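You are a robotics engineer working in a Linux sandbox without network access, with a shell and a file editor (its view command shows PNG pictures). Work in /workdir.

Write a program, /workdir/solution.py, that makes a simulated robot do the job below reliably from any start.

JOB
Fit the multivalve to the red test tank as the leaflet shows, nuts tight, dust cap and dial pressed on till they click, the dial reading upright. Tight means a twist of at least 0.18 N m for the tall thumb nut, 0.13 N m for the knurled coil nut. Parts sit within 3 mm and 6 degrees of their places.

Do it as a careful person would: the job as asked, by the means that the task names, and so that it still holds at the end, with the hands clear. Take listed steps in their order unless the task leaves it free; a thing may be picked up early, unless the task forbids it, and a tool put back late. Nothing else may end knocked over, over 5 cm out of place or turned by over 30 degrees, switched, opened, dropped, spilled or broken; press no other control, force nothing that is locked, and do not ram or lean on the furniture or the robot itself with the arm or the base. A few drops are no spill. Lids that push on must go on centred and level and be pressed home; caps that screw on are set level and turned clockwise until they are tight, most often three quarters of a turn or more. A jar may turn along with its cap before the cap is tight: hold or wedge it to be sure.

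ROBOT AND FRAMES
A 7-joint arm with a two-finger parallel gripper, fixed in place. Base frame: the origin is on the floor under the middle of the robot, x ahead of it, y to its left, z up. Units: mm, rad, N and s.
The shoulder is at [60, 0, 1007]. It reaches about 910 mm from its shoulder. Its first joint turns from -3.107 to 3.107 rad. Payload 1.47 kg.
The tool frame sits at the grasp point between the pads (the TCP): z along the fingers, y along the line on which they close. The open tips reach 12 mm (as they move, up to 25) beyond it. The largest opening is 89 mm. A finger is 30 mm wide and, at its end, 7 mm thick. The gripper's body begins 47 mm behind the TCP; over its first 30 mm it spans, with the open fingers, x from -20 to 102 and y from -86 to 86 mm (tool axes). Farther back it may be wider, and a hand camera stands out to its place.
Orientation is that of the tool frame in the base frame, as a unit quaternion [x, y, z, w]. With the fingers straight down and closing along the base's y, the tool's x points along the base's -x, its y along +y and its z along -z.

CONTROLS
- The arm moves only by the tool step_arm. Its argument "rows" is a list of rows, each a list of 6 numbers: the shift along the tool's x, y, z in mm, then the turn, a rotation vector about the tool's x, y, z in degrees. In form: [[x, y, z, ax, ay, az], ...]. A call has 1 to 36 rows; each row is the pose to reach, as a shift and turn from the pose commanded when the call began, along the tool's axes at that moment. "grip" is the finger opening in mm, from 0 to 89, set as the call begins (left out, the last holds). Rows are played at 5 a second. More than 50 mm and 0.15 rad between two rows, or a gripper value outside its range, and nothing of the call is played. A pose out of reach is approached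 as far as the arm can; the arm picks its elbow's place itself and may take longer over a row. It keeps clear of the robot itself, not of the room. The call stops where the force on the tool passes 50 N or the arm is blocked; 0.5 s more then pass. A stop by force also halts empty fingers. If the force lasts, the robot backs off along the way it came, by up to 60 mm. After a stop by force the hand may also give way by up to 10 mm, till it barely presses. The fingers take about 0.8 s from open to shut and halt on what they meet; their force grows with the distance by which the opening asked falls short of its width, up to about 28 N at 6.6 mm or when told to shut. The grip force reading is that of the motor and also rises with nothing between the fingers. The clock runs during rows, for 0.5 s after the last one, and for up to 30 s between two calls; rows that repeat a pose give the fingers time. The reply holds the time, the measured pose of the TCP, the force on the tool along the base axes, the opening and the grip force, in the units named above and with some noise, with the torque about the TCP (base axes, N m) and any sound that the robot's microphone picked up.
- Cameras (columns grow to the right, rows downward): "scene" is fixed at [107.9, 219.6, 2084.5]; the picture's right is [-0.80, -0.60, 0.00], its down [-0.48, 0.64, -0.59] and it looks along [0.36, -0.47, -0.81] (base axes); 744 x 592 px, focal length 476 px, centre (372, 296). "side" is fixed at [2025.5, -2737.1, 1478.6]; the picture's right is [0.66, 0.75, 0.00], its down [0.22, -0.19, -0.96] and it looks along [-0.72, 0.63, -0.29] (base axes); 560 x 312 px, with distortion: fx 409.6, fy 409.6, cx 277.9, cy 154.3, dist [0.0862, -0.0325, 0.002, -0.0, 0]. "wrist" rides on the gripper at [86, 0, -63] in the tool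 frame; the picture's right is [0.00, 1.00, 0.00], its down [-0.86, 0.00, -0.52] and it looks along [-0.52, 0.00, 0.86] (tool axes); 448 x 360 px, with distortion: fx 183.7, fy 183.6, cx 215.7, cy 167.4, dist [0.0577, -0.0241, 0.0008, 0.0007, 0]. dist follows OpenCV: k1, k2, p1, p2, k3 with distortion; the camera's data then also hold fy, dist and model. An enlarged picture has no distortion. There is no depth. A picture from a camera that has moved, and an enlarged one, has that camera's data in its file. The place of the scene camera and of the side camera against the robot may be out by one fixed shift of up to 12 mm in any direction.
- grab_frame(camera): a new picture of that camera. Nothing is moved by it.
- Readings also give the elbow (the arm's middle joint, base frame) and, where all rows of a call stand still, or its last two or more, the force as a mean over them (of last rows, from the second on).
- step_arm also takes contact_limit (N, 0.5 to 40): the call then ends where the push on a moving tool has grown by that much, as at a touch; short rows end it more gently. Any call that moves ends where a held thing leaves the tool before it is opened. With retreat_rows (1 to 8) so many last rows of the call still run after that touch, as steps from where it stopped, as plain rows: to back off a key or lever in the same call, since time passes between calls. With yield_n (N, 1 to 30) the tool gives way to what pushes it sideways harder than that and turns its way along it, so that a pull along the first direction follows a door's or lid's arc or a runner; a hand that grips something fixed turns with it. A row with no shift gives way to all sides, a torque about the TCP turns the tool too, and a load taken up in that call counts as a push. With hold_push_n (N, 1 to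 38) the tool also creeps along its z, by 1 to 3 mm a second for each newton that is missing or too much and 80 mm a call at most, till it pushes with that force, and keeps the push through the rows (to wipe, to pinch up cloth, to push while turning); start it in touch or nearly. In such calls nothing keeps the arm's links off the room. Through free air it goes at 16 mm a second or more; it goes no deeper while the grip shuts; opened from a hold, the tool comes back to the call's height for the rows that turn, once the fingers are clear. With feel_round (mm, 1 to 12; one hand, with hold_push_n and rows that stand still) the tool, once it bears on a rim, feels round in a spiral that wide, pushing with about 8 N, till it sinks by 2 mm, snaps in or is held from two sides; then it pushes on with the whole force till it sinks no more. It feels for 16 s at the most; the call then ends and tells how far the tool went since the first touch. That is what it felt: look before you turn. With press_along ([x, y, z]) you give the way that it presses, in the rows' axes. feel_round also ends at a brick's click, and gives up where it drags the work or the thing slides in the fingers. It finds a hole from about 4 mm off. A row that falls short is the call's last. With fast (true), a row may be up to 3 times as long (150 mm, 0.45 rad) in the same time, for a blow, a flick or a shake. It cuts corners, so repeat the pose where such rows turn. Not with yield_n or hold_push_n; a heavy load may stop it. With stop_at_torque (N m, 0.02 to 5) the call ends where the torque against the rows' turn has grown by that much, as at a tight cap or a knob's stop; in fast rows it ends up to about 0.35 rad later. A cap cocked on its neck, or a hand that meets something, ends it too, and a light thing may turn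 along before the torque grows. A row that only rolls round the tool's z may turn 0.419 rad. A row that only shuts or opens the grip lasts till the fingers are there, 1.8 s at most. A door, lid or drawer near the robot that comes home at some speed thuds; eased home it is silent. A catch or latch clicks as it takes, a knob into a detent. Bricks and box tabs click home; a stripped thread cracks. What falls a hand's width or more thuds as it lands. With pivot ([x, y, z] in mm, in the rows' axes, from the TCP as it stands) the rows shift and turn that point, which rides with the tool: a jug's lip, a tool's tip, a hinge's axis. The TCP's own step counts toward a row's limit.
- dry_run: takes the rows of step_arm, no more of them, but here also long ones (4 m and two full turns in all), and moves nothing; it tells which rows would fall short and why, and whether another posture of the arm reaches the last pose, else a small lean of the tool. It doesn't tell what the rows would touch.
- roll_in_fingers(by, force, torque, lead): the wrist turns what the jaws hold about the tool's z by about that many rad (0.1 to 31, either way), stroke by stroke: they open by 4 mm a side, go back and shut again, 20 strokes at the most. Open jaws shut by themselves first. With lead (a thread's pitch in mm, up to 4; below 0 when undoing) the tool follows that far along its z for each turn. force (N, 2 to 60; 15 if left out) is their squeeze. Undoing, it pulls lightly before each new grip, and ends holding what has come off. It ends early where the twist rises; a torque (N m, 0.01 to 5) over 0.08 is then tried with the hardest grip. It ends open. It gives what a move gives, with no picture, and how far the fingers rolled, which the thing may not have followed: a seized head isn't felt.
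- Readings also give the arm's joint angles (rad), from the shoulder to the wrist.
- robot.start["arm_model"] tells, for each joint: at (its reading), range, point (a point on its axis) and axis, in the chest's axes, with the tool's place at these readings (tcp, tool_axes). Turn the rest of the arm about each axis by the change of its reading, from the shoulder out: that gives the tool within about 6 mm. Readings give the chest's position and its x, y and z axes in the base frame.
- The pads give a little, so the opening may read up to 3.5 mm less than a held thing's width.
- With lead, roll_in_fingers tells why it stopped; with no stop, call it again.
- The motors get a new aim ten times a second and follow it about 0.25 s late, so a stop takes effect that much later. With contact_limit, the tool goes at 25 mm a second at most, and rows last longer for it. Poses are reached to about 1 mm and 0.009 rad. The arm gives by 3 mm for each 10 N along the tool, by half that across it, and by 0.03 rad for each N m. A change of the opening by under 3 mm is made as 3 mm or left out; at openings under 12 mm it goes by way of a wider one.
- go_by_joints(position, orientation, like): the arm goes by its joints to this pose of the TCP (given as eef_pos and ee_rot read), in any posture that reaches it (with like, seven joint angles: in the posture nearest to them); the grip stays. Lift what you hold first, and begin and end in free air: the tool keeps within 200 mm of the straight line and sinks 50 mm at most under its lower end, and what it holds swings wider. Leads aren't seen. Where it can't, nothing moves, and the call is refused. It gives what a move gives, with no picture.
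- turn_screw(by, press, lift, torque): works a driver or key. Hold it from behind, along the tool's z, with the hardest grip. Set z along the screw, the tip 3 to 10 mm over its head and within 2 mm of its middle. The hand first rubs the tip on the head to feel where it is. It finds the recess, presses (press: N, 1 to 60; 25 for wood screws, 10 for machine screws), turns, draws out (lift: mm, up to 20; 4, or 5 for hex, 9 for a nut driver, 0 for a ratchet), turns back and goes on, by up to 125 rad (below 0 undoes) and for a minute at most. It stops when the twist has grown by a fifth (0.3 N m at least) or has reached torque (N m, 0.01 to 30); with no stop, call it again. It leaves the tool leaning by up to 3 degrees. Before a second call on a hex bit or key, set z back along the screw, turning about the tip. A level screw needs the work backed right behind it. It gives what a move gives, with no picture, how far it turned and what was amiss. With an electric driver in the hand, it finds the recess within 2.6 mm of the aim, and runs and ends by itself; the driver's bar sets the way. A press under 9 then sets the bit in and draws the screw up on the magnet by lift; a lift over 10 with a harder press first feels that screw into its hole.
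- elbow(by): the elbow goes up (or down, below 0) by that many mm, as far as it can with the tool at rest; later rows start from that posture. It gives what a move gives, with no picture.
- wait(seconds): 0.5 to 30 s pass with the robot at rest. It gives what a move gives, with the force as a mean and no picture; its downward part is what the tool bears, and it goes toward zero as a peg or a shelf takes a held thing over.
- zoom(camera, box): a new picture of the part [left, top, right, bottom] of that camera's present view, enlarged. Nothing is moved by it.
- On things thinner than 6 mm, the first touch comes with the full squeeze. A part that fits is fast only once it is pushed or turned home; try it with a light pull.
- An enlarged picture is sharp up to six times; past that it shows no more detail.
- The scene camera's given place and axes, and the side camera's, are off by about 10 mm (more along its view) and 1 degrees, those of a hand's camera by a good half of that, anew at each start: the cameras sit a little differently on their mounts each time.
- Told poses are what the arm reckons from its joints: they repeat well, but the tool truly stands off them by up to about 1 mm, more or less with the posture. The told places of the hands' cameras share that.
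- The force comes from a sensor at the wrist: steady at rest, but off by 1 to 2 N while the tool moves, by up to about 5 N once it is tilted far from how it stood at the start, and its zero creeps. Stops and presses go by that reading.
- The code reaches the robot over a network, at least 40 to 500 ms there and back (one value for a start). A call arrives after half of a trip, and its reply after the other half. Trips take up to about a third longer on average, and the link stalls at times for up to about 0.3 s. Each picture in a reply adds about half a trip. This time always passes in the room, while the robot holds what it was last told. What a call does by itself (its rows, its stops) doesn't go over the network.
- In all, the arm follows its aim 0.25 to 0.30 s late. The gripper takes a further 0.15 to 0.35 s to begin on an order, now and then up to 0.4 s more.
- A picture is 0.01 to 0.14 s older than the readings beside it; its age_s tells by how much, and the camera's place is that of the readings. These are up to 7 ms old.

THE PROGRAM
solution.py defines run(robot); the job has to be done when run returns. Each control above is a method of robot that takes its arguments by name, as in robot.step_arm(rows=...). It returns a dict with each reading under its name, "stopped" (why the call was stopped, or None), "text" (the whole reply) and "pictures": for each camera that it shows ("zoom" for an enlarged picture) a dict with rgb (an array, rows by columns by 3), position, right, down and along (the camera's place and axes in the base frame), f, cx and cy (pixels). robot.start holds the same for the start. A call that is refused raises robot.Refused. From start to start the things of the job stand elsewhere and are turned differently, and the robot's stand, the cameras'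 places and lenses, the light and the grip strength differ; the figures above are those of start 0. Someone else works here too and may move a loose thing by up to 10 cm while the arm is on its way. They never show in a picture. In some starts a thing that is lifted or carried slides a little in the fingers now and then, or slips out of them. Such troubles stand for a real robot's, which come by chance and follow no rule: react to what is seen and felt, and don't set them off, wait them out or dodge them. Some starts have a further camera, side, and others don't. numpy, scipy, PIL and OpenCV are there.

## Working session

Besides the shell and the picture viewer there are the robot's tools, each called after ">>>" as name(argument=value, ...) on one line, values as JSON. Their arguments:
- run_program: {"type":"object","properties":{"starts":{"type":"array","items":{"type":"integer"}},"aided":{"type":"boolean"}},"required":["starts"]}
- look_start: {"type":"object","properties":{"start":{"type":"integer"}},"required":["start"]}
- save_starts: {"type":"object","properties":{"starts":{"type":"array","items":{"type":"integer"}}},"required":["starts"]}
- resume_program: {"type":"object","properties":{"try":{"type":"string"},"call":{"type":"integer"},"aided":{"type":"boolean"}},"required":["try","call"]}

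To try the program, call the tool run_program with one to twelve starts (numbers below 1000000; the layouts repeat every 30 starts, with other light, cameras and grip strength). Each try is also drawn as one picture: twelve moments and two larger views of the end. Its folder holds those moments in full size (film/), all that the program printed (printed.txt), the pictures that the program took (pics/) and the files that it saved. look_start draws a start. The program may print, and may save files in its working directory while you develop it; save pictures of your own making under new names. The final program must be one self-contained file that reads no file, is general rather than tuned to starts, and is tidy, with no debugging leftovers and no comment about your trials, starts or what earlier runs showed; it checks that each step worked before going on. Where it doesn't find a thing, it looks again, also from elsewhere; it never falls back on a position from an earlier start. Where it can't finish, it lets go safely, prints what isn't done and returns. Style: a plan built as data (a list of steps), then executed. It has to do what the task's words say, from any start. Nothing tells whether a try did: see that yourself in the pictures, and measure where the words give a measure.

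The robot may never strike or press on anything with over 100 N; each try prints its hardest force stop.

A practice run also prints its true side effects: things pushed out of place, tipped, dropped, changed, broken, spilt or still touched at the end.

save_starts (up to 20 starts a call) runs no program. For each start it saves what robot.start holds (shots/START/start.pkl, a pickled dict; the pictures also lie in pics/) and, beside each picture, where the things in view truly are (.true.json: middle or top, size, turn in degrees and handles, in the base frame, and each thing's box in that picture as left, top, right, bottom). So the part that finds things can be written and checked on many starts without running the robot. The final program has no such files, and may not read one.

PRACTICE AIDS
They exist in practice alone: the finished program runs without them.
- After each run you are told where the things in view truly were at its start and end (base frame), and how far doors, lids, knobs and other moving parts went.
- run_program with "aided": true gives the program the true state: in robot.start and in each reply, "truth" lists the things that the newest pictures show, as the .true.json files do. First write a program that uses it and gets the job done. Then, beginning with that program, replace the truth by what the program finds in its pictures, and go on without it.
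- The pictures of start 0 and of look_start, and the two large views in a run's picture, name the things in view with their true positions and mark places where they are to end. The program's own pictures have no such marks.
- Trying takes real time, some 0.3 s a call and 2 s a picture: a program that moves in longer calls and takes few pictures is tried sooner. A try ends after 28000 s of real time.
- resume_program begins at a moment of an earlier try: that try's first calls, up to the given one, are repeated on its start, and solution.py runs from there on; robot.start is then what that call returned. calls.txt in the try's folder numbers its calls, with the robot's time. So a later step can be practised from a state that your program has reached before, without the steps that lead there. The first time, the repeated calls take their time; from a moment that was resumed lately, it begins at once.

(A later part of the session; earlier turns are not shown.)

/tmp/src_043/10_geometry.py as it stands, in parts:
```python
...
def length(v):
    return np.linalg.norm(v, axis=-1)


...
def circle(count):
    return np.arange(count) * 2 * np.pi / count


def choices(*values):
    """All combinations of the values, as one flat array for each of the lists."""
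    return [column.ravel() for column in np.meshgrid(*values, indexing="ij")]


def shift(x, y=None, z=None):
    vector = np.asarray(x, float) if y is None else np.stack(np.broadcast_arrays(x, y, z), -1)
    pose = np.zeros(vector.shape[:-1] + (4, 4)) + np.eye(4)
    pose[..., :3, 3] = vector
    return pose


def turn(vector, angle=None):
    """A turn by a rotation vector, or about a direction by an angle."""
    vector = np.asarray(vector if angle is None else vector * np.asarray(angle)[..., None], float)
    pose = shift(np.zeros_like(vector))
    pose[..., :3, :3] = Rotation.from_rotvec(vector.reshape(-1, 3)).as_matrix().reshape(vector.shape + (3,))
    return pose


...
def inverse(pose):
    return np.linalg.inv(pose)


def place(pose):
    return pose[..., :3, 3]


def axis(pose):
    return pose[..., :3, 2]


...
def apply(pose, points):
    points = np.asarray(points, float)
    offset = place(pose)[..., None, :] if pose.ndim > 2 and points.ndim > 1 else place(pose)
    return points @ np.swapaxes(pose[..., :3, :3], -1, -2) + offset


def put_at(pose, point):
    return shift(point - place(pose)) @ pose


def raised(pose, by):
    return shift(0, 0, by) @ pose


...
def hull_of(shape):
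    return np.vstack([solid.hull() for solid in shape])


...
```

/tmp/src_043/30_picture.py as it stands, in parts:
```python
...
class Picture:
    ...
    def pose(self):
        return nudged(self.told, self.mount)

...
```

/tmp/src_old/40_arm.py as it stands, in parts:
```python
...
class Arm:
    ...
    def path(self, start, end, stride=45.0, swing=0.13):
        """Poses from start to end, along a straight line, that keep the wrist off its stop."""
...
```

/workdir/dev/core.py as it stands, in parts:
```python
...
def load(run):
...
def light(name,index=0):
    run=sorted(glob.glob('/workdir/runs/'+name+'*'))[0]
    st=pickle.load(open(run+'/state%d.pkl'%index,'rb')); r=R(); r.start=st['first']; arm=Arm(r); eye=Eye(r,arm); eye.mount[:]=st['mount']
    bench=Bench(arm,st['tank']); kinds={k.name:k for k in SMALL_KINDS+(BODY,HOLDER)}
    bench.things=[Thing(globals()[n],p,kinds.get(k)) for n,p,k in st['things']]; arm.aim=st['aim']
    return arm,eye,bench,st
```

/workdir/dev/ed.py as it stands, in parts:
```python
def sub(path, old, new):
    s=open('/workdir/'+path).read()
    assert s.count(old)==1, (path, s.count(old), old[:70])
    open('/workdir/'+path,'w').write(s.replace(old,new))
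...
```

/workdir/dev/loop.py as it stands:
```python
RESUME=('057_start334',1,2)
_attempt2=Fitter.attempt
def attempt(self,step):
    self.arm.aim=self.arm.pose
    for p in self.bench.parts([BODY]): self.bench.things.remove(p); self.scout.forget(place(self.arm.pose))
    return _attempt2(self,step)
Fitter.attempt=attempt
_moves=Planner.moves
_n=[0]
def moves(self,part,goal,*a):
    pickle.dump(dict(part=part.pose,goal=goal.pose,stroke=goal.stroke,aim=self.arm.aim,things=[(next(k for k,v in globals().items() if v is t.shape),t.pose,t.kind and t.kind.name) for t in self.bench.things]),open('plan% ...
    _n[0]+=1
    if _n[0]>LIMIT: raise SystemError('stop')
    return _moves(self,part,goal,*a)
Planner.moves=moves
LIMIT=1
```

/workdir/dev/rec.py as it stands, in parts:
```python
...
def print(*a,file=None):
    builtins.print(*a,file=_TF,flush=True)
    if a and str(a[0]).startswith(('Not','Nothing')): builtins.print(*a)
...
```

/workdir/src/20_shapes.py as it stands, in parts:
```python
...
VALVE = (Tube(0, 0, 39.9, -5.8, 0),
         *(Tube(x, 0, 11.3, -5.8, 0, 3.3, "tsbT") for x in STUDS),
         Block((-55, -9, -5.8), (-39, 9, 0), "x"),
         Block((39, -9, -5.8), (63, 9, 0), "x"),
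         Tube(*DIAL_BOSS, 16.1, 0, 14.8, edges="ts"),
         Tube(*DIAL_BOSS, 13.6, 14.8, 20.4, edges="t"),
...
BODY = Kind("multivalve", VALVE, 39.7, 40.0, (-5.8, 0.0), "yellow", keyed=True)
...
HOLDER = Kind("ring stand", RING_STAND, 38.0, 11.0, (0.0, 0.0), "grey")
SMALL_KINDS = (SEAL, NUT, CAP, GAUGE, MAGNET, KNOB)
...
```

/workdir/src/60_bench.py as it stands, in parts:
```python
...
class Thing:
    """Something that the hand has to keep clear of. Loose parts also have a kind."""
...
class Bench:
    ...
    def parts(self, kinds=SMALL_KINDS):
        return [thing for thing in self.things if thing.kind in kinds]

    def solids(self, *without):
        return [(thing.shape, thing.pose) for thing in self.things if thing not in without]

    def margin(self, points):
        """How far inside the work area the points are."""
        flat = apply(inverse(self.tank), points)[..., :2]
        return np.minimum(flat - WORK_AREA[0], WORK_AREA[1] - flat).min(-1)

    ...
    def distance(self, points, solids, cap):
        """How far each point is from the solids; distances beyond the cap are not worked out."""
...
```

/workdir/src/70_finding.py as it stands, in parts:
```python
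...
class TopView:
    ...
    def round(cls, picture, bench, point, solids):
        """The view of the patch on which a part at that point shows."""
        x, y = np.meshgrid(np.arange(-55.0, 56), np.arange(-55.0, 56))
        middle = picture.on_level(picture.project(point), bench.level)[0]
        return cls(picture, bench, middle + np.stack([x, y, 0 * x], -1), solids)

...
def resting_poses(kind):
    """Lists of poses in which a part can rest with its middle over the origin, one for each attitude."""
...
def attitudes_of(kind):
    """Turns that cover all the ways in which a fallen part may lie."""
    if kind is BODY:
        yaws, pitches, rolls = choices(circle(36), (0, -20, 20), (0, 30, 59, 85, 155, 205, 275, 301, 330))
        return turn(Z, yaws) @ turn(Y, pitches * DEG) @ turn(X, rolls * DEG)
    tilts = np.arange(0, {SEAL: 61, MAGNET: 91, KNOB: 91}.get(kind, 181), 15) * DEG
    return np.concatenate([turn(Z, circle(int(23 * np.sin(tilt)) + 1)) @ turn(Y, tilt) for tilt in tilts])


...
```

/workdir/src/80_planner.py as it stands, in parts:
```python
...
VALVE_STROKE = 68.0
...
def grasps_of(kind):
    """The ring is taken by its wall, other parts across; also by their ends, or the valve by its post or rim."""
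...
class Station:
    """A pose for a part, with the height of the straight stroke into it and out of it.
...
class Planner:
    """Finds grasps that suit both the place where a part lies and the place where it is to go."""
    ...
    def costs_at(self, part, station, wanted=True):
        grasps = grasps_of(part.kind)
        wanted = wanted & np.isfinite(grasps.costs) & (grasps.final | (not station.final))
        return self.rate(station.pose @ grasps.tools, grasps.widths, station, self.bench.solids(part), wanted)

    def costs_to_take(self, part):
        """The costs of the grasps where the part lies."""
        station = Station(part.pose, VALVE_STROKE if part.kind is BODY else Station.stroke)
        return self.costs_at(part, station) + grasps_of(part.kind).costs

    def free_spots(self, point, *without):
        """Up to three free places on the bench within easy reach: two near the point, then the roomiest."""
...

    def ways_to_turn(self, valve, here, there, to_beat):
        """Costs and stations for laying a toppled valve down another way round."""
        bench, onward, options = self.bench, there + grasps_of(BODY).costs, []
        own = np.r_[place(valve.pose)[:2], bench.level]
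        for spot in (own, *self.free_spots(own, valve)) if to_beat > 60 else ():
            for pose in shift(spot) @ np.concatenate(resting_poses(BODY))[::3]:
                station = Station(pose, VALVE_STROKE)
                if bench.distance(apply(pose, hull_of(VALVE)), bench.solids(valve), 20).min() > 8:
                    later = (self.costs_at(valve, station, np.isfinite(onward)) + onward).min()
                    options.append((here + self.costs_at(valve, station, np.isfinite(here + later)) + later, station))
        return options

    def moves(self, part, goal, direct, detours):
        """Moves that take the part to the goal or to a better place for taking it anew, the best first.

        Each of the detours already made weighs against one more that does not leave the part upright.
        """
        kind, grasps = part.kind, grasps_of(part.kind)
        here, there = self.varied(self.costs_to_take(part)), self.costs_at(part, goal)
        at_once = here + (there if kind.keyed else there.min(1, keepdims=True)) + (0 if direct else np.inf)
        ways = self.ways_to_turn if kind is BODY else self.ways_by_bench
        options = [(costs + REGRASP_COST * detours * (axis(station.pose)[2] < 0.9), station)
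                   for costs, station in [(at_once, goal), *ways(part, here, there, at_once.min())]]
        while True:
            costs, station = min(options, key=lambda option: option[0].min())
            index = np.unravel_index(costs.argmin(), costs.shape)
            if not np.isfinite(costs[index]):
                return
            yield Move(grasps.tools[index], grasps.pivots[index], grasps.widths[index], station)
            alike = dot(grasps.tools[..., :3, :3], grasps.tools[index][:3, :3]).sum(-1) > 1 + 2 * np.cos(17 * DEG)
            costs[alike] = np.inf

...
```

View /tmp/a.png

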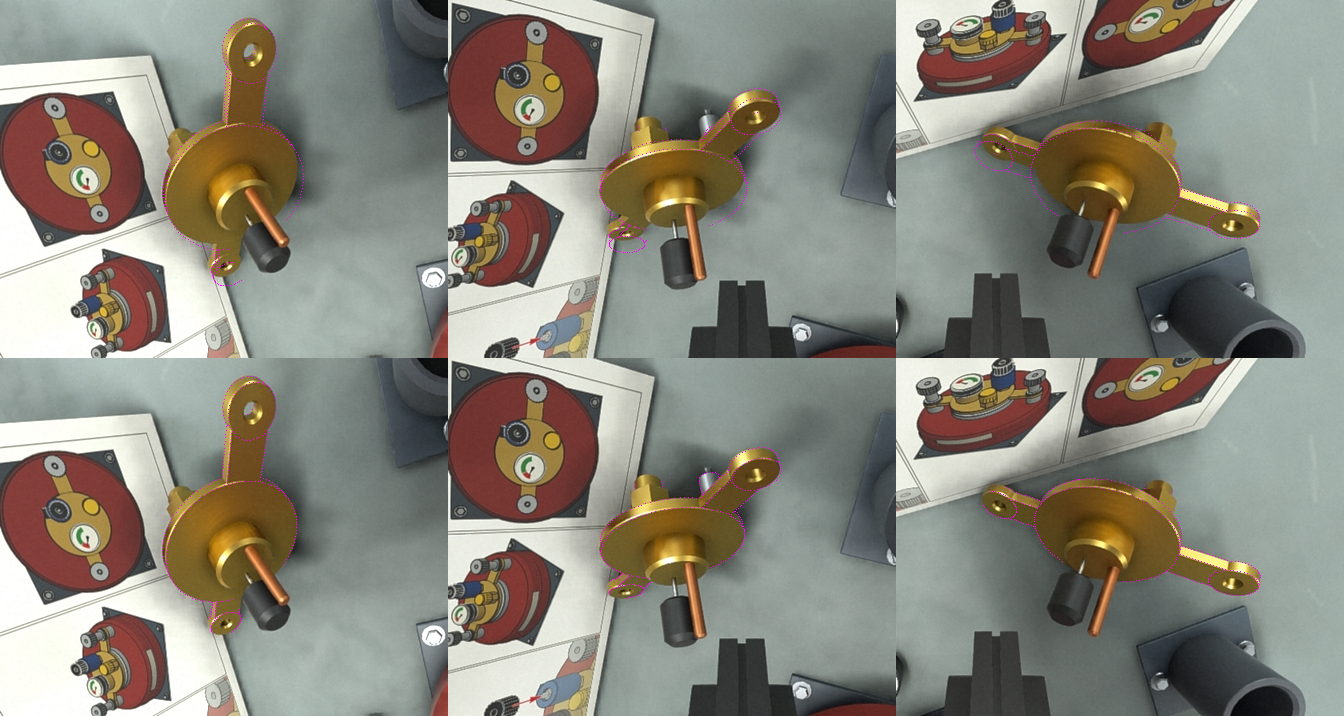

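```bash
cd /workdir && cat dev/t33.py; cat > dev/t35.py <<'E'
import sys,time; sys.path.insert(0,'/workdir/dev')
from core import *
arm,eye,bench,st=light('058',1)
d=pickle.load(open('/workdir/runs/058_start334/plan305.pkl','rb'))
kinds={k.name:k for k in SMALL_KINDS+(BODY,HOLDER)}
bench.things=[Thing(globals()[n],p,kinds.get(k)) for n,p,k in d['things']]; arm.aim=d['aim']
print([(n,k,place(p).round()) for n,p,k in d['things']])
part=bench.parts([BODY])[0]; part.pose=pickle.load(open('/tmp/v334.pkl','rb'))
print('shoulder',arm.shoulder,'dist',length((place(part.pose)-arm.shoulder)[:2]), 'axis',axis(part.pose),'x',part.pose[:3,0])
pl=Planner(arm,bench); g=grasps_of(BODY)
here=pl.costs_to_take(part); print('finite',np.isfinite(here).sum(),here.min())
for idx in np.argsort(here,axis=None)[:12]:
    i=np.unravel_index(idx,here.shape)
    if np.isfinite(here[i]): print(i,'%.1f'%here[i],'w',g.widths[i].round(),'toolz in part',axis(g.tools[i]),'y',g.tools[i][:3,1],'piv',g.pivots[i],'world z',axis(part.pose@g.tools[i]))
goal=Station(d['goal'],d['stroke'],final=True)
t=time.time()
for m in islice(pl.moves(part,goal,True,0),5): print(m.width,axis(m.grasp),m.pivot,place(m.station.pose),axis(m.station.pose))
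print(time.time()-t)
E
python3 dev/t35.py
```

```text
import sys,time; sys.path.insert(0,'/workdir/dev')
from core import *
arm,eye,bench,st=light('053',5); kinds={k.name:k for k in SMALL_KINDS+(BODY,HOLDER)}
for n in (13,37,61,85,111,144):
    d=pickle.load(open(glob.glob('/workdir/runs/053*')[0]+'/plan%d.pkl'%n,'rb'))
    bench.things=[Thing(globals()[a],p,kinds.get(k)) for a,p,k in d['things']]; arm.aim=d['aim']
    part=bench.parts([GAUGE])[0]; pl=Planner(arm,bench); goal=Station(d['goal'],d['stroke'],final=True)
    here,there=pl.costs_to_take(part),pl.costs_at(part,goal); g=grasps_of(GAUGE)
    print(n,'axis',axis(part.pose),'here',here.min().round(1),'once',(here+there).min().round(1),'from_upright',((there+g.costs).min()+1).round(1))
    for costs,s in pl.ways_by_bench(part,here,there,(here+there).min()):
        i=np.unravel_index(costs.argmin(),costs.shape)
        print('   ',apply(inverse(bench.tank),place(s.pose))[:2].round(),axis(s.pose),'cost %.1f'%costs.min(),'here %.1f'%here[i],'station %.1f'%pl.costs_at(part,s)[i[0]].min(),'lean %.0f'%(between(axis(part.pose@g.tools[i]),-Z)/DEG))
[('TANK', None, array([622., 142., 810.])), ('NEXT_PLACE', None, array([622., 142., 810.])), ('LEAFLET', None, array([794., 267., 740.])), ('VALVE_STAND', None, array([799.,  20., 740.])), ('DUST_CAP', 'dust cap', array([586., 309., 740.])), ('DIAL', 'dial', array([708., 231., 740.])), ('COIL', 'coil', array([458., 158., 740.])), ('THUMB_NUT', 'thumb nut', array([527., 296., 752.])), ('THUMB_NUT', 'thumb nut', array([608., 332., 752.])), ('COIL_NUT', 'coil nut', array([494., 229., 740.])), ('RING_STAND', 'ring stand', array([638., -45., 740.])), ('RING', None, array([622., 142., 810.])), ('COIL', 'coil', array([813., 149., 753.])), ('VALVE', 'multivalve', array([851., 145., 773.]))]
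shoulder [  59.9    0.1 1007.1] dist 807.5516847878777 axis [ 0.78 -0.14 -0.61] x [ 0.11 -0.93  0.35]
finite 12 14.725693021079806
(np.int64(947), np.int64(10)) 14.7 w 79.0 toolz in part [-0.53  0.3   0.79] y [0.5  0.87 0.  ] piv [ 0.   0.  -2.9] world z [ 0.38  0.28 -0.88]
(np.int64(946), np.int64(10)) 17.1 w 79.0 toolz in part [-0.53  0.3   0.79] y [0.5  0.87 0.  ] piv [ 0.   0.  -2.9] world z [ 0.38  0.28 -0.88]
(np.int64(982), np.int64(10)) 18.0 w 79.0 toolz in part [-0.43  0.25  0.87] y [0.5  0.87 0.  ] piv [ 0.   0.  -2.9] world z [ 0.48  0.2  -0.86]
(np.int64(945), np.int64(10)) 19.3 w 79.0 toolz in part [-0.53  0.3   0.79] y [0.5  0.87 0.  ] piv [ 0.   0.  -2.9] world z [ 0.38  0.28 -0.88]
(np.int64(981), np.int64(10)) 20.5 w 79.0 toolz in part [-0.43  0.25  0.87] y [0.5  0.87 0.  ] piv [ 0.   0.  -2.9] world z [ 0.48  0.2  -0.86]
(np.int64(1449), np.int64(22)) 20.9 w 79.0 toolz in part [-0.53  0.3   0.79] y [-0.5  -0.87  0.  ] piv [ 0.   0.  -2.9] world z [ 0.38  0.28 -0.88]
(np.int64(941), np.int64(10)) 21.0 w 79.0 toolz in part [-0.53  0.3   0.79] y [0.5  0.87 0.  ] piv [ 0.   0.  -2.9] world z [ 0.38  0.28 -0.88]
(np.int64(940), np.int64(10)) 21.2 w 79.0 toolz in part [-0.53  0.3   0.79] y [0.5  0.87 0.  ] piv [ 0.   0.  -2.9] world z [ 0.38  0.28 -0.88]
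(np.int64(939), np.int64(10)) 21.8 w 79.0 toolz in part [-0.53  0.3   0.79] y [0.5  0.87 0.  ] piv [ 0.   0.  -2.9] world z [ 0.38  0.28 -0.88]
(np.int64(938), np.int64(10)) 22.5 w 79.0 toolz in part [-0.53  0.3   0.79] y [0.5  0.87 0.  ] piv [ 0.   0.  -2.9] world z [ 0.38  0.28 -0.88]
(np.int64(980), np.int64(10)) 24.0 w 79.0 toolz in part [-0.43  0.25  0.87] y [0.5  0.87 0.  ] piv [ 0.   0.  -2.9] world z [ 0.48  0.2  -0.86]
(np.int64(931), np.int64(10)) 29.2 w 79.0 toolz in part [-0.53  0.3   0.79] y [0.5  0.87 0.  ] piv [ 0.   0.  -2.9] world z [ 0.38  0.28 -0.88]
6.645326614379883
```

```bash
cd /workdir && for d in runs/04[0-9]_* runs/05[56]_*; do echo -n "$(basename $d): "; python3 - "$d" <<'E'
import sys,os
p=sys.argv[1]+'/printed.txt'
L=open(p).read().splitlines() if os.path.exists(p) else []
out='';
for l in L:
    if l.startswith('Done'): out+='|'
    elif 'slipped' in l: out+='S'
    elif 'turned in' in l: out+='t'
    elif l.startswith('Setback'): out+='x'
    elif l.startswith('Not'): out+=' NOT'
print(out)
E
done; ls runs | sed 's/_.*//' | uniq -c | tr '\n' ' '
```

```text
040_start62: 
040_start72:  NOT
040_start73:  NOT
040_start74:  NOT NOT NOT NOT
040_start75: 
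040_start76: 
040_start77: 
040_start78: 
041_start100:  NOT NOT
041_start79:  NOT NOT NOT
041_start90:  NOT NOT NOT NOT NOT
041_start91:  NOT NOT NOT NOT NOT
041_start93:  NOT NOT NOT
041_start95:  NOT NOT NOT NOT
041_start97:  NOT NOT NOT
041_start99:  NOT NOT
042_start120: 
042_start121: 
042_start122: 
042_start123: 
042_start124: 
042_start127:  NOT
042_start128:  NOT
042_start130:  NOT
042_start133: 
042_start134:  NOT
042_start136: 
042_start138:  NOT
043_start127: 
043_start128: 
043_start130: 
043_start134: 
043_start138:  NOT
043_start150: 
043_start151: 
043_start152: 
043_start155: 
043_start156: 
043_start159: 
043_start161: 
044_start20: ||||||||
044_start21: ||||||||
044_start22: |||||x|||
044_start23: |||x|||||
044_start24: ||||||||
044_start25: ||||||S||
044_start26: |||||||x|
044_start27: ||SSxSS||||||
044_start28: |||S|||||
044_start29: xxxxxxxxxxxxxxxx NOT
045_start200: 
045_start201: 
045_start202: 
045_start203: 
045_start204: 
045_start206: 
045_start207: 
045_start208: 
045_start209: 
045_start25:  NOT
045_start26: 
045_start29: 
046_start207: 
047_start300: x|||||S|||
047_start301: ||||||x||
047_start302: ||SS||||||
047_start303: ||||||||
047_start304: |||x||||S|
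047_start305: ||S|||xSxxx|||
047_start306: ||||||||
047_start307: S|S|x|SS|||||
047_start308: ||x||||||
047_start309: |||||||t|
047_start310: |S|x||||||
047_start311: |S|S||S||||
048_start300: 
048_start305: 
048_start308: 
049_start308: 
055_start312: ||S||||||
055_start313: ||||||||
055_start314: ||||||||
055_start315: ||||||||
055_start316: ||||||||
055_start317: ||S||||S||
055_start318: |||||x|||
055_start319: ||||||||
055_start320: ||||||||
055_start321: |SS||SS|||x|SxSSSSx|
055_start322: t||||||||
055_start323: ||S||||||
056_start324: ||xx|xS|||||
056_start325: ||||||||
056_start326: |t|SS|xS|||x||
056_start327: ||||xx||||
056_start328: ||||||||
056_start329: ||||||||
056_start330: SSxxxx||||||||
056_start331: ||Sxx|x NOT
056_start332: ||||||||
056_start333: ||||||||
056_start334: |Sxxxxxxxxxxxxxxxx NOT
056_start335: |S||x||||S|
      1 001       1 003       1 004       1 005       1 006       1 007       1 008       1 009       2 026      10 027       1 028       2 029       1 030       2 031       6 032       6 033      12 034      10 035      12 036       8 037       8 038      12 039       8 040       8 041      12 042      12 043      10 044      12 045       1 046      12 047       3 048       1 049       1 050       1 051       1 052       1 053       1 054      12 055      12 056       1 057       1 058 
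```

View /workdir/runs/056_start331/film.png

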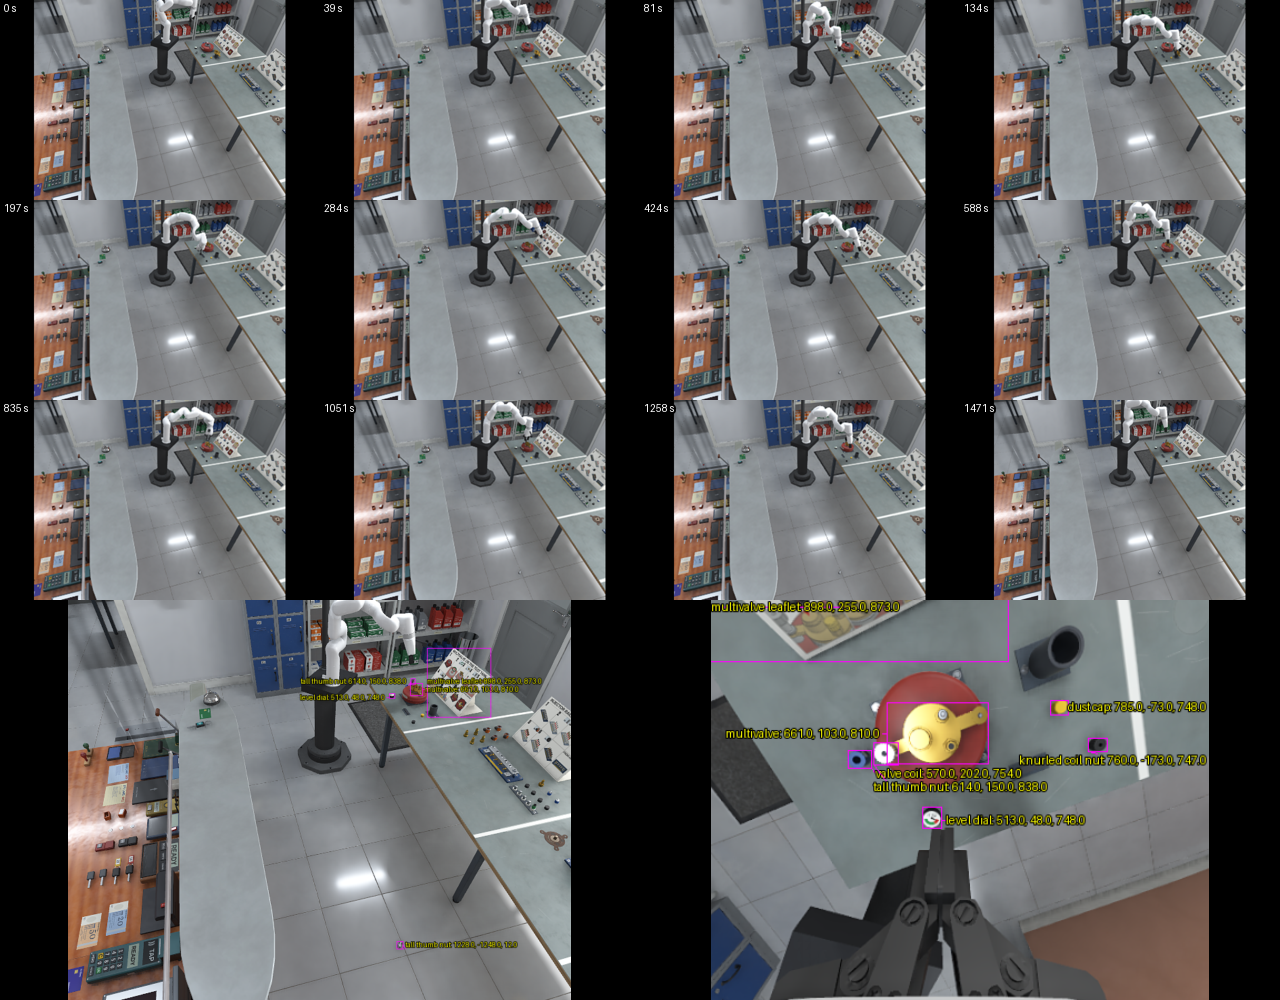

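```bash
cd /workdir && cat dev/ed.py && python3 - <<'E'
import sys; sys.path.insert(0,'dev')
from ed import sub
sub('src/70_finding.py','''        yaws, pitches, rolls = choices(circle(36), (0, -20, 20), (0, 30, 59, 85, 155, 205, 275, 301, 330))
''','''        rolls = np.array([30, 59, 85, 108, 130, 155])
        yaws, pitches, rolls = choices(circle(36), (0, -20, 20), np.r_[0, rolls, -rolls])
''')
old=open('src/80_planner.py').read()
a=old.index('    def ways_to_turn'); b=old.index('    def moves')
new='''    def ways_to_turn(self, valve, here, there, to_beat):
        """Costs and stations for laying a toppled valve on its stem, or else as it lies in a better place."""
        bench, grasps, options = self.bench, grasps_of(BODY), []
        own = np.r_[place(valve.pose)[:2], bench.level]
        on_stem = np.concatenate(resting_poses(BODY))[::3]
        as_it_lies = turn(Z, circle(12)) @ put_at(valve.pose, np.zeros(3))
        as_it_lies = raised(as_it_lies, -apply(as_it_lies[0], hull_of(VALVE))[:, 2].min())
        turning = np.where(axis(on_stem[[0, -1], None, None] @ grasps.tools)[..., 2].min(0) < -0.7, 60, np.inf)
        for poses, onward, enough in ((on_stem, there + grasps.costs, 60), (as_it_lies, turning + grasps.costs, 200)):
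            if min([to_beat] + [costs.min() for costs, _ in options]) < enough:
                break
            for pose in np.concatenate([shift(spot) @ poses for spot in (own, *self.free_spots(own, valve))]):
                station = Station(pose, VALVE_STROKE)
                if bench.distance(apply(pose, hull_of(VALVE)), bench.solids(valve), 20).min() > 8:
                    later = (self.costs_at(valve, station, np.isfinite(onward)) + onward).min()
                    options.append((here + self.costs_at(valve, station, np.isfinite(here + later)) + later, station))
        return options

'''
open('src/80_planner.py','w').write(old[:a]+new+old[b:])
E
cat >> dev/t35.py <<'E'
there=pl.costs_at(part,goal)
t=time.time(); opts=pl.ways_to_turn(part,here,there,np.inf); print(time.time()-t)
opts=sorted(opts,key=lambda o:o[0].min())
for c,s in opts[:8]: print('%.1f'%c.min(),apply(inverse(bench.tank),place(s.pose)).round(),axis(s.pose))
part.pose=opts[0][1].pose
here=pl.costs_to_take(part); print('then',here.min())
opts=sorted(pl.ways_to_turn(part,here,there,np.inf),key=lambda o:o[0].min())
for c,s in opts[:8]:
    i=np.unravel_index(c.argmin(),c.shape); print('%.1f'%c.min(),apply(inverse(bench.tank),place(s.pose)).round(),axis(s.pose),g.widths[i],axis(g.tools[i]),g.pivots[i])
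E
sed -i "s/^part=bench.parts/bench.things=[t for t in bench.things if not (t.kind is MAGNET and place(t.pose)[0]>800)]\npart=bench.parts/" dev/t35.py; python3 dev/t35.py | tail -28
```

```text
def sub(path, old, new):
    s=open('/workdir/'+path).read()
    assert s.count(old)==1, (path, s.count(old), old[:70])
    open('/workdir/'+path,'w').write(s.replace(old,new))
def block(path, start, stop, new):
    s=open('/workdir/'+path).read()
    assert s.count(start)==1, (path, s.count(start), start)
    a=s.index(start); b=s.index(stop,a+1) if stop else len(s)
    open('/workdir/'+path,'w').write(s[:a]+new+s[b:])
(np.int64(939), np.int64(10)) 21.8 w 79.0 toolz in part [-0.53  0.3   0.79] y [0.5  0.87 0.  ] piv [ 0.   0.  -2.9] world z [ 0.38  0.28 -0.88]
(np.int64(938), np.int64(10)) 22.5 w 79.0 toolz in part [-0.53  0.3   0.79] y [0.5  0.87 0.  ] piv [ 0.   0.  -2.9] world z [ 0.38  0.28 -0.88]
(np.int64(980), np.int64(10)) 24.0 w 79.0 toolz in part [-0.43  0.25  0.87] y [0.5  0.87 0.  ] piv [ 0.   0.  -2.9] world z [ 0.48  0.2  -0.86]
(np.int64(931), np.int64(10)) 29.2 w 79.0 toolz in part [-0.53  0.3   0.79] y [0.5  0.87 0.  ] piv [ 0.   0.  -2.9] world z [ 0.38  0.28 -0.88]
79.4 [-0.53  0.3   0.79] [ 0.   0.  -2.9] [347.4  177.97 771.41] [ 0.14  0.78 -0.61]
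79.4 [-0.53  0.3   0.79] [ 0.   0.  -2.9] [347.4  177.97 771.41] [-0.27  0.75 -0.61]
79.4 [-0.53  0.3   0.79] [ 0.   0.  -2.9] [347.4  177.97 771.41] [ 0.51  0.61 -0.61]
79.4 [-0.53  0.3   0.79] [ 0.   0.  -2.9] [347.4  177.97 771.41] [-0.61  0.51 -0.61]
79.4 [-0.53  0.3   0.79] [ 0.   0.  -2.9] [737.02 -60.78 771.41] [-0.14 -0.78 -0.61]
6.80077338218689
6.0178093910217285
112.2 [-219. -169.  -38.] [ 0.14  0.78 -0.61]
112.6 [-219. -169.  -38.] [-0.27  0.75 -0.61]
113.0 [-219. -169.  -38.] [ 0.51  0.61 -0.61]
113.4 [-219. -169.  -38.] [-0.61  0.51 -0.61]
113.9 [225. -61. -38.] [-0.14 -0.78 -0.61]
114.6 [-219. -169.  -38.] [-0.51 -0.61 -0.61]
118.7 [-219. -169.  -38.] [-0.14 -0.78 -0.61]
inf [141. -49. -34.] [0.   0.86 0.52]
then 0.4709296577966896
52.1 [-219. -169.  -34.] [-0.74  0.43  0.52] 5.8 [-0.26  0.97  0.  ] [-18.35 -31.78  -2.9 ]
52.1 [-219. -169.  -34.] [-0.74  0.43  0.52] 5.8 [-0.26  0.97  0.  ] [-18.35 -31.78  -2.9 ]
52.1 [-219. -169.  -34.] [-0.86  0.    0.52] 5.8 [-0.26  0.97  0.  ] [-18.35 -31.78  -2.9 ]
52.1 [-219. -169.  -34.] [-0.86  0.    0.52] 5.8 [-0.26  0.97  0.  ] [-18.35 -31.78  -2.9 ]
52.4 [-219. -169.  -34.] [ 0.74 -0.43  0.52] 5.8 [0. 1. 0.] [ -9.5  -35.45  -2.9 ]
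52.4 [-219. -169.  -34.] [ 0.74 -0.43  0.52] 5.8 [0. 1. 0.] [ -9.5  -35.45  -2.9 ]
52.5 [-195. -145.  -34.] [ 0.74 -0.43  0.52] 5.8 [0. 1. 0.] [ -9.5  -35.45  -2.9 ]
52.6 [-195. -145.  -34.] [-0.43  0.74  0.52] 5.8 [-0.26  0.97  0.  ] [-18.35 -31.78  -2.9 ]
```

```bash
cd /workdir && python3 - <<'E'
import sys; sys.path.insert(0,'dev')
from ed import sub
sub('src/80_planner.py','''                station = Station(pose, VALVE_STROKE)
                if bench.distance(apply(pose, hull_of(VALVE)), bench.solids(valve), 20).min() > 8:
                    later = (self.costs_at(valve, station, np.isfinite(onward)) + onward).min()
                    options.append((here + self.costs_at(valve, station, np.isfinite(here + later)) + later, station))
''','''                station, hull = Station(pose, VALVE_STROKE), apply(pose, hull_of(VALVE))
                if bench.distance(hull, bench.solids(valve), 20).min() > 8 and bench.margin(hull).min() > 0:
                    later = (self.costs_at(valve, station, np.isfinite(onward)) + onward).min()
                    later += length(place(pose) - own) / 40
                    options.append((here + self.costs_at(valve, station, np.isfinite(here + later)) + later, station))
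''')
E
python3 dev/t35.py | tail -18; sed -i 's/^LIMIT=.*/LIMIT=12/' dev/loop.py; cat dev/trace.py | head -80; python3 dev/build.py dev/rec.py dev/trace.py dev/loop.py
```

```text
3.438108444213867
119.9 [225. -61. -38.] [-0.14 -0.78 -0.61]
inf [141. -49. -34.] [0.   0.86 0.52]
inf [141. -49. -34.] [-0.43  0.74  0.52]
inf [141. -49. -34.] [-0.74  0.43  0.52]
inf [141. -49. -34.] [0.   0.86 0.52]
inf [141. -49. -34.] [-0.43  0.74  0.52]
inf [141. -49. -34.] [-0.74  0.43  0.52]
inf [225. -61. -34.] [0.   0.86 0.52]
then 0.5915146906464028
54.5 [225. -61. -34.] [-0.43 -0.74  0.52] 5.8 [-0.5   0.87  0.  ] [ -0.  -36.7  -2.9]
54.5 [225. -61. -34.] [-0.43 -0.74  0.52] 5.8 [-0.5   0.87  0.  ] [ -0.  -36.7  -2.9]
55.9 [225. -61. -34.] [-0.   -0.86  0.52] 5.8 [-0.5   0.87  0.  ] [ -0.  -36.7  -2.9]
55.9 [225. -61. -34.] [-0.   -0.86  0.52] 5.8 [-0.5   0.87  0.  ] [ -0.  -36.7  -2.9]
63.8 [225. -61. -34.] [-0.74 -0.43  0.52] 5.8 [-0.71  0.71  0.  ] [35.45 -9.5  -2.9 ]
63.8 [225. -61. -34.] [-0.74 -0.43  0.52] 5.8 [-0.71  0.71  0.  ] [35.45 -9.5  -2.9 ]
inf [225. -61. -34.] [0.   0.86 0.52] 79.4 [ 0. -0. -1.] [ 0.   0.  -2.9]
inf [225. -61. -34.] [-0.43  0.74  0.52] 79.4 [ 0. -0. -1.] [ 0.   0.  -2.9]
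# dev instrumentation
import sys as _sys
_T={'robot':None,'fitter':None,'t0':time.time(),'looks':[]}
def note(*a):
    r=_T['robot']; last=next((x[2] for x in r.log[::-1] if 'time' in x[2]),{})
    print('[%d t%.0f]'%(len(r.log)-1,last.get('time',0)),*a)
def _wrap(cls,name,after):
    f=getattr(cls,name)
    def g(self,*a,**k):
        out=f(self,*a,**k); after(self,out,*a,**k); return out
    setattr(cls,name,g)
def _tk(p): return apply(inverse(_T['fitter'].bench.tank),p).round().astype(int)[:2].tolist()
_refine,_locate,_identify=refine,locate,identify
def terr(shape,pose,tool=None):
    if shape in(VALVE,TANK): return ''
    tr=next((x[2].get('truth') for x in _T['robot'].log[::-1] if x[0]=='zoom'),None)
    if not tr: return ''
    m=middle_of(shape,pose); o=min(tr,key=lambda o:length(np.array(o['centre'])-m)); d=np.array(o['centre'])-m
    if tool is not None: d=d@tool[:3,:3]
    return 'TRUE-EST %s tilt %d/%.0f'%(d.round(1),o['tilt'],between(axis(pose),Z)/DEG)+(' yaw %.0f'%(wrap(o['yaw']*DEG-yaw_of(pose))/DEG) if shape in(DIAL,COIL) else '')
def refine(pictures,shape,prior,*a,**k):
    f=_refine(pictures,shape,prior,*a,**k); who=_sys._getframe(1).f_code.co_name
    if who=='sight_seat': note('  base q%.2f n%d'%(f.quality,f.count),rel(prior,f.pose))
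    return f
def locate(picture,shape,pose,*a,**k):
    f=_locate(picture,shape,pose,*a,**k); who=_sys._getframe(1).f_code.co_name
    if who in('reach_round','fault'): note('  %s q%.2f n%d'%(who,f.quality,f.count),rel(pose,f.pose).round(1),terr(shape,f.pose))
    return f
def identify(picture,bench,point,solids,kinds,*a):
    S=_identify(picture,bench,point,solids,kinds,*a)
    if S and S[0].score>1.0: note('  see',apply(inverse(bench.tank),point).round().astype(int)[:2].tolist(),[(x.kind.name,round(float(axis(x.pose)[2])),round(float(x.score),2)) for x in S[:2]]); return S
_look=Hand.look
def look(self,picture):
    h=self.held; ok=_look(self,picture); tool=picture.tool; c=self.move.pivot
    note('  in hand',apply(self.held,c)-apply(h,c),turn_of(self.held@inverse(h))/DEG,'q%.2f'%_refine([picture],self.part.shape,tool@self.held,(.01,)*6,self.bench.solids(),(0.6,)).quality,terr(self.part.shape,tool@self.held,tool))
    _T['looks'].append(dict(k=len(_T['robot'].log)-1,kind=self.part.kind.name,before=h,after=self.held,solids=[(next(k for k,v in globals().items() if v is a),b) for a,b in self.bench.solids()]))
    return ok
Hand.look=look
_take=Hand.take
def take(self,part,move):
    tool=part.pose@move.grasp; st=move.station
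    note('take',part.kind.name,_tk(part.middle),'lean %.0f'%(between(axis(tool),-Z)/DEG),'w%.0f'%move.width,'->','goal' if st.final else (_tk(place(st.pose)),round(float(axis(st.pose)[2]))))
    ok=_take(self,part,move); note('  took' if ok else '  no way',self.arm.opening); return ok
Hand.take=take
_wrap(Hand,'drag',lambda s,o,p,m: note('  drag',o,p.kind.name,_tk(p.middle),_tk(place(m.station.pose)),'w%.0f'%m.width))
_wrap(Hand,'let_go',lambda s,o,*a: note('  let go',_tk(o.middle)))
_lower=Arm.lower
def lower(self,end,*a):
    z=self.force; t=_lower(self,end,*a); note('  lower',t,'left',place(self.pose)-place(end),'dF',self.force-z); return t
Arm.lower=lower
_wrap(Arm,'trim',lambda s,o,pose: note('  trim',rel(pose,s.pose)))
_wrap(Arm,'push',lambda s,o,f,zero: note('  push',f,s.force-zero,'z %.1f'%place(s.pose)[2]))
_wrap(Arm,'call',lambda s,o,c,**k: note('  call',c,{a:b for a,b in k.items() if a in('hold_push_n','feel_round','by')},o[:60],place(s.pose),s.force))
_wrap(Fitter,'thread_holds',lambda s,o,zero: note('  holds',o,np.array(_T['robot'].log[-2][2].get('mean force'))-zero))
_wrap(Hand,'lay_down',lambda s,o: note('  put aside',_tk(place(s.arm.pose))))
_plug=plug_fit
def plug_fit(*a):
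    f=_plug(*a)
    if _sys._getframe(1).f_code.co_name=='fault': note('  plug q%.2f n%d'%(f.quality,f.count),rel(a[1][0],f.pose)[5])
    return f
_wrap(Fitter,'twist_home',lambda s,o,w: note('  twist',o))
_wrap(Scout,'visit',lambda s,o,p,r,d,*a,**k: note('visit',_tk(p),d,o))
_follow=Arm.follow
def follow(self,poses,*a,**k):
    o=_follow(self,poses,*a,**k)
    if o=='it fell short': note('  SHORT',rel(poses[-1],self.pose),'at',place(self.pose),self.reply['joint angles'],self.force)
    return o
Arm.follow=follow
_travel=Bench.travel
def travel(self,end,load=None):
    o=_travel(self,end,load)
    if not o: note('  no travel',_T['robot'].log[-1][0],_T['robot'].log[-1][2]['text'][:150] if _T['robot'].log[-1][0]=='dry_run' else '')
    return o
Bench.travel=travel
_attempt=Fitter.attempt
def attempt(self,step):
    note('=====',step.name,'real %.0f'%(time.time()-_T['t0']))
    _T['fitter']=self; self.mishaps=(Setback,self.arm.robot.Refused)
    st=dict(call=len(_T['robot'].log)-1,mount=self.eye.mount.copy(),tank=self.bench.tank,aim=self.arm.aim,first=_T['start0'],
        things=[(next(k for k,v in globals().items() if v is t.shape),t.pose,t.kind and t.kind.name) for t in self.bench.things],
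```

>>> resume_program(try="056_start334", call=73, aided=true)

```text
start 334: the program ran to its end; ended at 521 s after 166 calls; force stops 0; side effects: none; picture: runs/059_start334/film.png
truly, at the start (base frame, mm): seal ring middle [635.0, -46.0, 753.0], turned -46.0 degrees; multivalve middle [802.0, 19.0, 799.0], turned -45.0 degrees; valve coil middle [458.0, 159.0, 754.0], turned 13.0 degrees; tall thumb nut middle [527.0, 277.0, 753.0], turned 89.0 degrees; tall thumb nut middle [621.0, 342.0, 753.0], turned -141.0 degrees; dust cap middle [586.0, 308.0, 748.0], turned -178.0 degrees; level dial middle [707.0, 231.0, 748.0], turned -45.0 degrees; knurled coil nut middle [494.0, 227.0, 747.0], turned 142.0 degrees
truly, at the end (base frame, mm): multivalve middle [626.0, 139.0, 810.0], turned -45.0 degrees; valve coil middle [458.0, 159.0, 754.0], turned 13.0 degrees; tall thumb nut middle [527.0, 277.0, 753.0], turned 89.0 degrees; tall thumb nut middle [621.0, 342.0, 753.0], turned -141.0 degrees; dust cap middle [586.0, 308.0, 748.0], turned -178.0 degrees; level dial middle [707.0, 231.0, 748.0], turned -45.0 degrees; knurled coil nut middle [494.0, 227.0, 747.0], turned 142.0 degrees; multivalve leaflet middle [876.0, 332.0, 873.0], turned -50.0 degrees
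```

```bash
cd /workdir && cut -c1-190 runs/059_start334/trace.txt | grep -v " see \| base " | head -120
```

```text
[0 t147] ===== multivalve on the studs real 1
[3 t153] visit [-42, -112] 250 True
[8 t160] visit [266, 50] 250 True
[12 t164] visit [168, 168] 220 True
[15 t167] visit [168, 168] 220 True
[18 t171] visit [168, 168] 220 True
[19 t171]   fallen multivalve ['0.68/876'] (array([159., 160., -31.]), 127, '') 47 s
[21 t203] visit [159, 160] 230 True
[24 t203] take multivalve [159, 160] lean 28 w79 -> ([225, -61], -1)
[24 t203]   no way 0.0
[24 t203] take multivalve [159, 160] lean 28 w79 -> ([225, -61], -1)
[29 t222]   reach_round q0.75 n251 [-0.2  0.2 -0.7 -0.  -0.3  0.5] 
[31 t229]   lower False left [-0.44  0.13 -0.27] dF [-0.3  0.  -0.1]
   !! 33 step_arm ['stopped in row 8: the held thing left the tool; the commanded pose is now the measured one']
Setback: the part slipped out of the fingers.
[38 t239]   lower True left [ 1.75 -0.19 48.54] dF [ 0.93 -0.54  3.16]
[39 t241]   put aside [165, 161]
[43 t251] visit [162, 146] 250 True
[47 t256] visit [162, 176] 220 True
[50 t258] visit [162, 176] 220 True
[53 t263] visit [162, 176] 220 True
[54 t263]   fallen multivalve ['0.63/925'] (array([153., 168., -31.]), 127, '') 43 s
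[56 t295] visit [153, 168] 230 True
Setback: there is no way to take the multivalve.
[63 t308] visit [153, 169] 230 True
Setback: there is no way to take the multivalve.
[70 t319] visit [153, 169] 230 True
Setback: there is no way to take the multivalve.
[76 t330] visit [153, 169] 230 True
Setback: there is no way to take the multivalve.
[83 t342] visit [153, 169] 230 True
Setback: there is no way to take the multivalve.
[89 t352] visit [153, 168] 230 True
Setback: there is no way to take the multivalve.
[95 t365] visit [153, 169] 230 True
[97 t365] take multivalve [153, 169] lean 31 w79 -> ([-207, -157], -1)
[102 t377]   reach_round q0.76 n312 [-0.2  0.4 -0.7 -0.3 -0.4  0.1] 
[104 t383]   lower False left [0.13 0.08 0.03] dF [ 0.  -0.1  0.1]
[106 t389]   took 79.1
[109 t396]   in hand [ 0.28 -0.58  0.36] [-0.15 -0.32  0.15] q0.67 
[111 t402]   lower True left [0.45 0.04 8.7 ] dF [ 0.  -0.2  1.2]
[113 t407]   let go [-201, -162]
[116 t413] visit [-201, -162] 230 True
[118 t413] take multivalve [-201, -161] lean 45 w6 -> ([-207, -155], 1)
[123 t427]   reach_round q0.78 n361 [-0.2  0.5 -0.4 -0.5 -0.6  0.2] 
[125 t433]   lower False left [-0.21  0.08 -0.21] dF [0.2 0.1 0.2]
[127 t438]   took 5.9
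[131 t449]   in hand [ 0.65  0.73 -0.15] [ 0.04  0.96 -0.28] q0.68 
[133 t454]   lower True left [-0.11  0.22 14.45] dF [ 0.6  0.2 -0.1]
[135 t457]   let go [-204, -146]
[138 t465] visit [-204, -146] 230 True
[143 t465] take multivalve [-205, -148] lean 27 w79 -> goal
[148 t477]   reach_round q0.57 n431 [ 0.  -0.  -0.3 -0.   0.5  5.9] 
[150 t483]   lower False left [0.26 0.19 0.23] dF [0.  0.1 0. ]
[152 t489]   took 79.7
[156 t499]   in hand [-1.3   0.26  1.08] [-0.19 -0.32  0.11] q0.64 
[160 t504]   trim [ 0.09 -0.02 -0.35 -0.08 -0.25  0.08]
[161 t507]   lower True left [-0.12  0.73 17.22] dF [-0.4  0.  -0.3]
   !! 162 step_arm ['the tool went since the first touch: [1.3, 1.6, -7.5]', 'stopped in row 3: it sank and bears again, or is held from two sides; the commanded pose is now the measured one
[162 t516]   call step_arm {'hold_push_n': 6, 'feel_round': 3} stopped in row 3: it sank and bears again, or is held from t [622.1 140.  835.3] [0.09 1.56 0.47]
[163 t517]   call step_arm {'hold_push_n': 1}  [621.8 140.4 836.2] [ 0.68  1.13 -4.69]
[165 t520]   let go [4, 0]
[166 t520]   fault q0.62 n423 [ 1.1 -0.7 -0.1 -0.2  0.   0.5] 
Done: multivalve on the studs.
[166 t520] end real 373
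```

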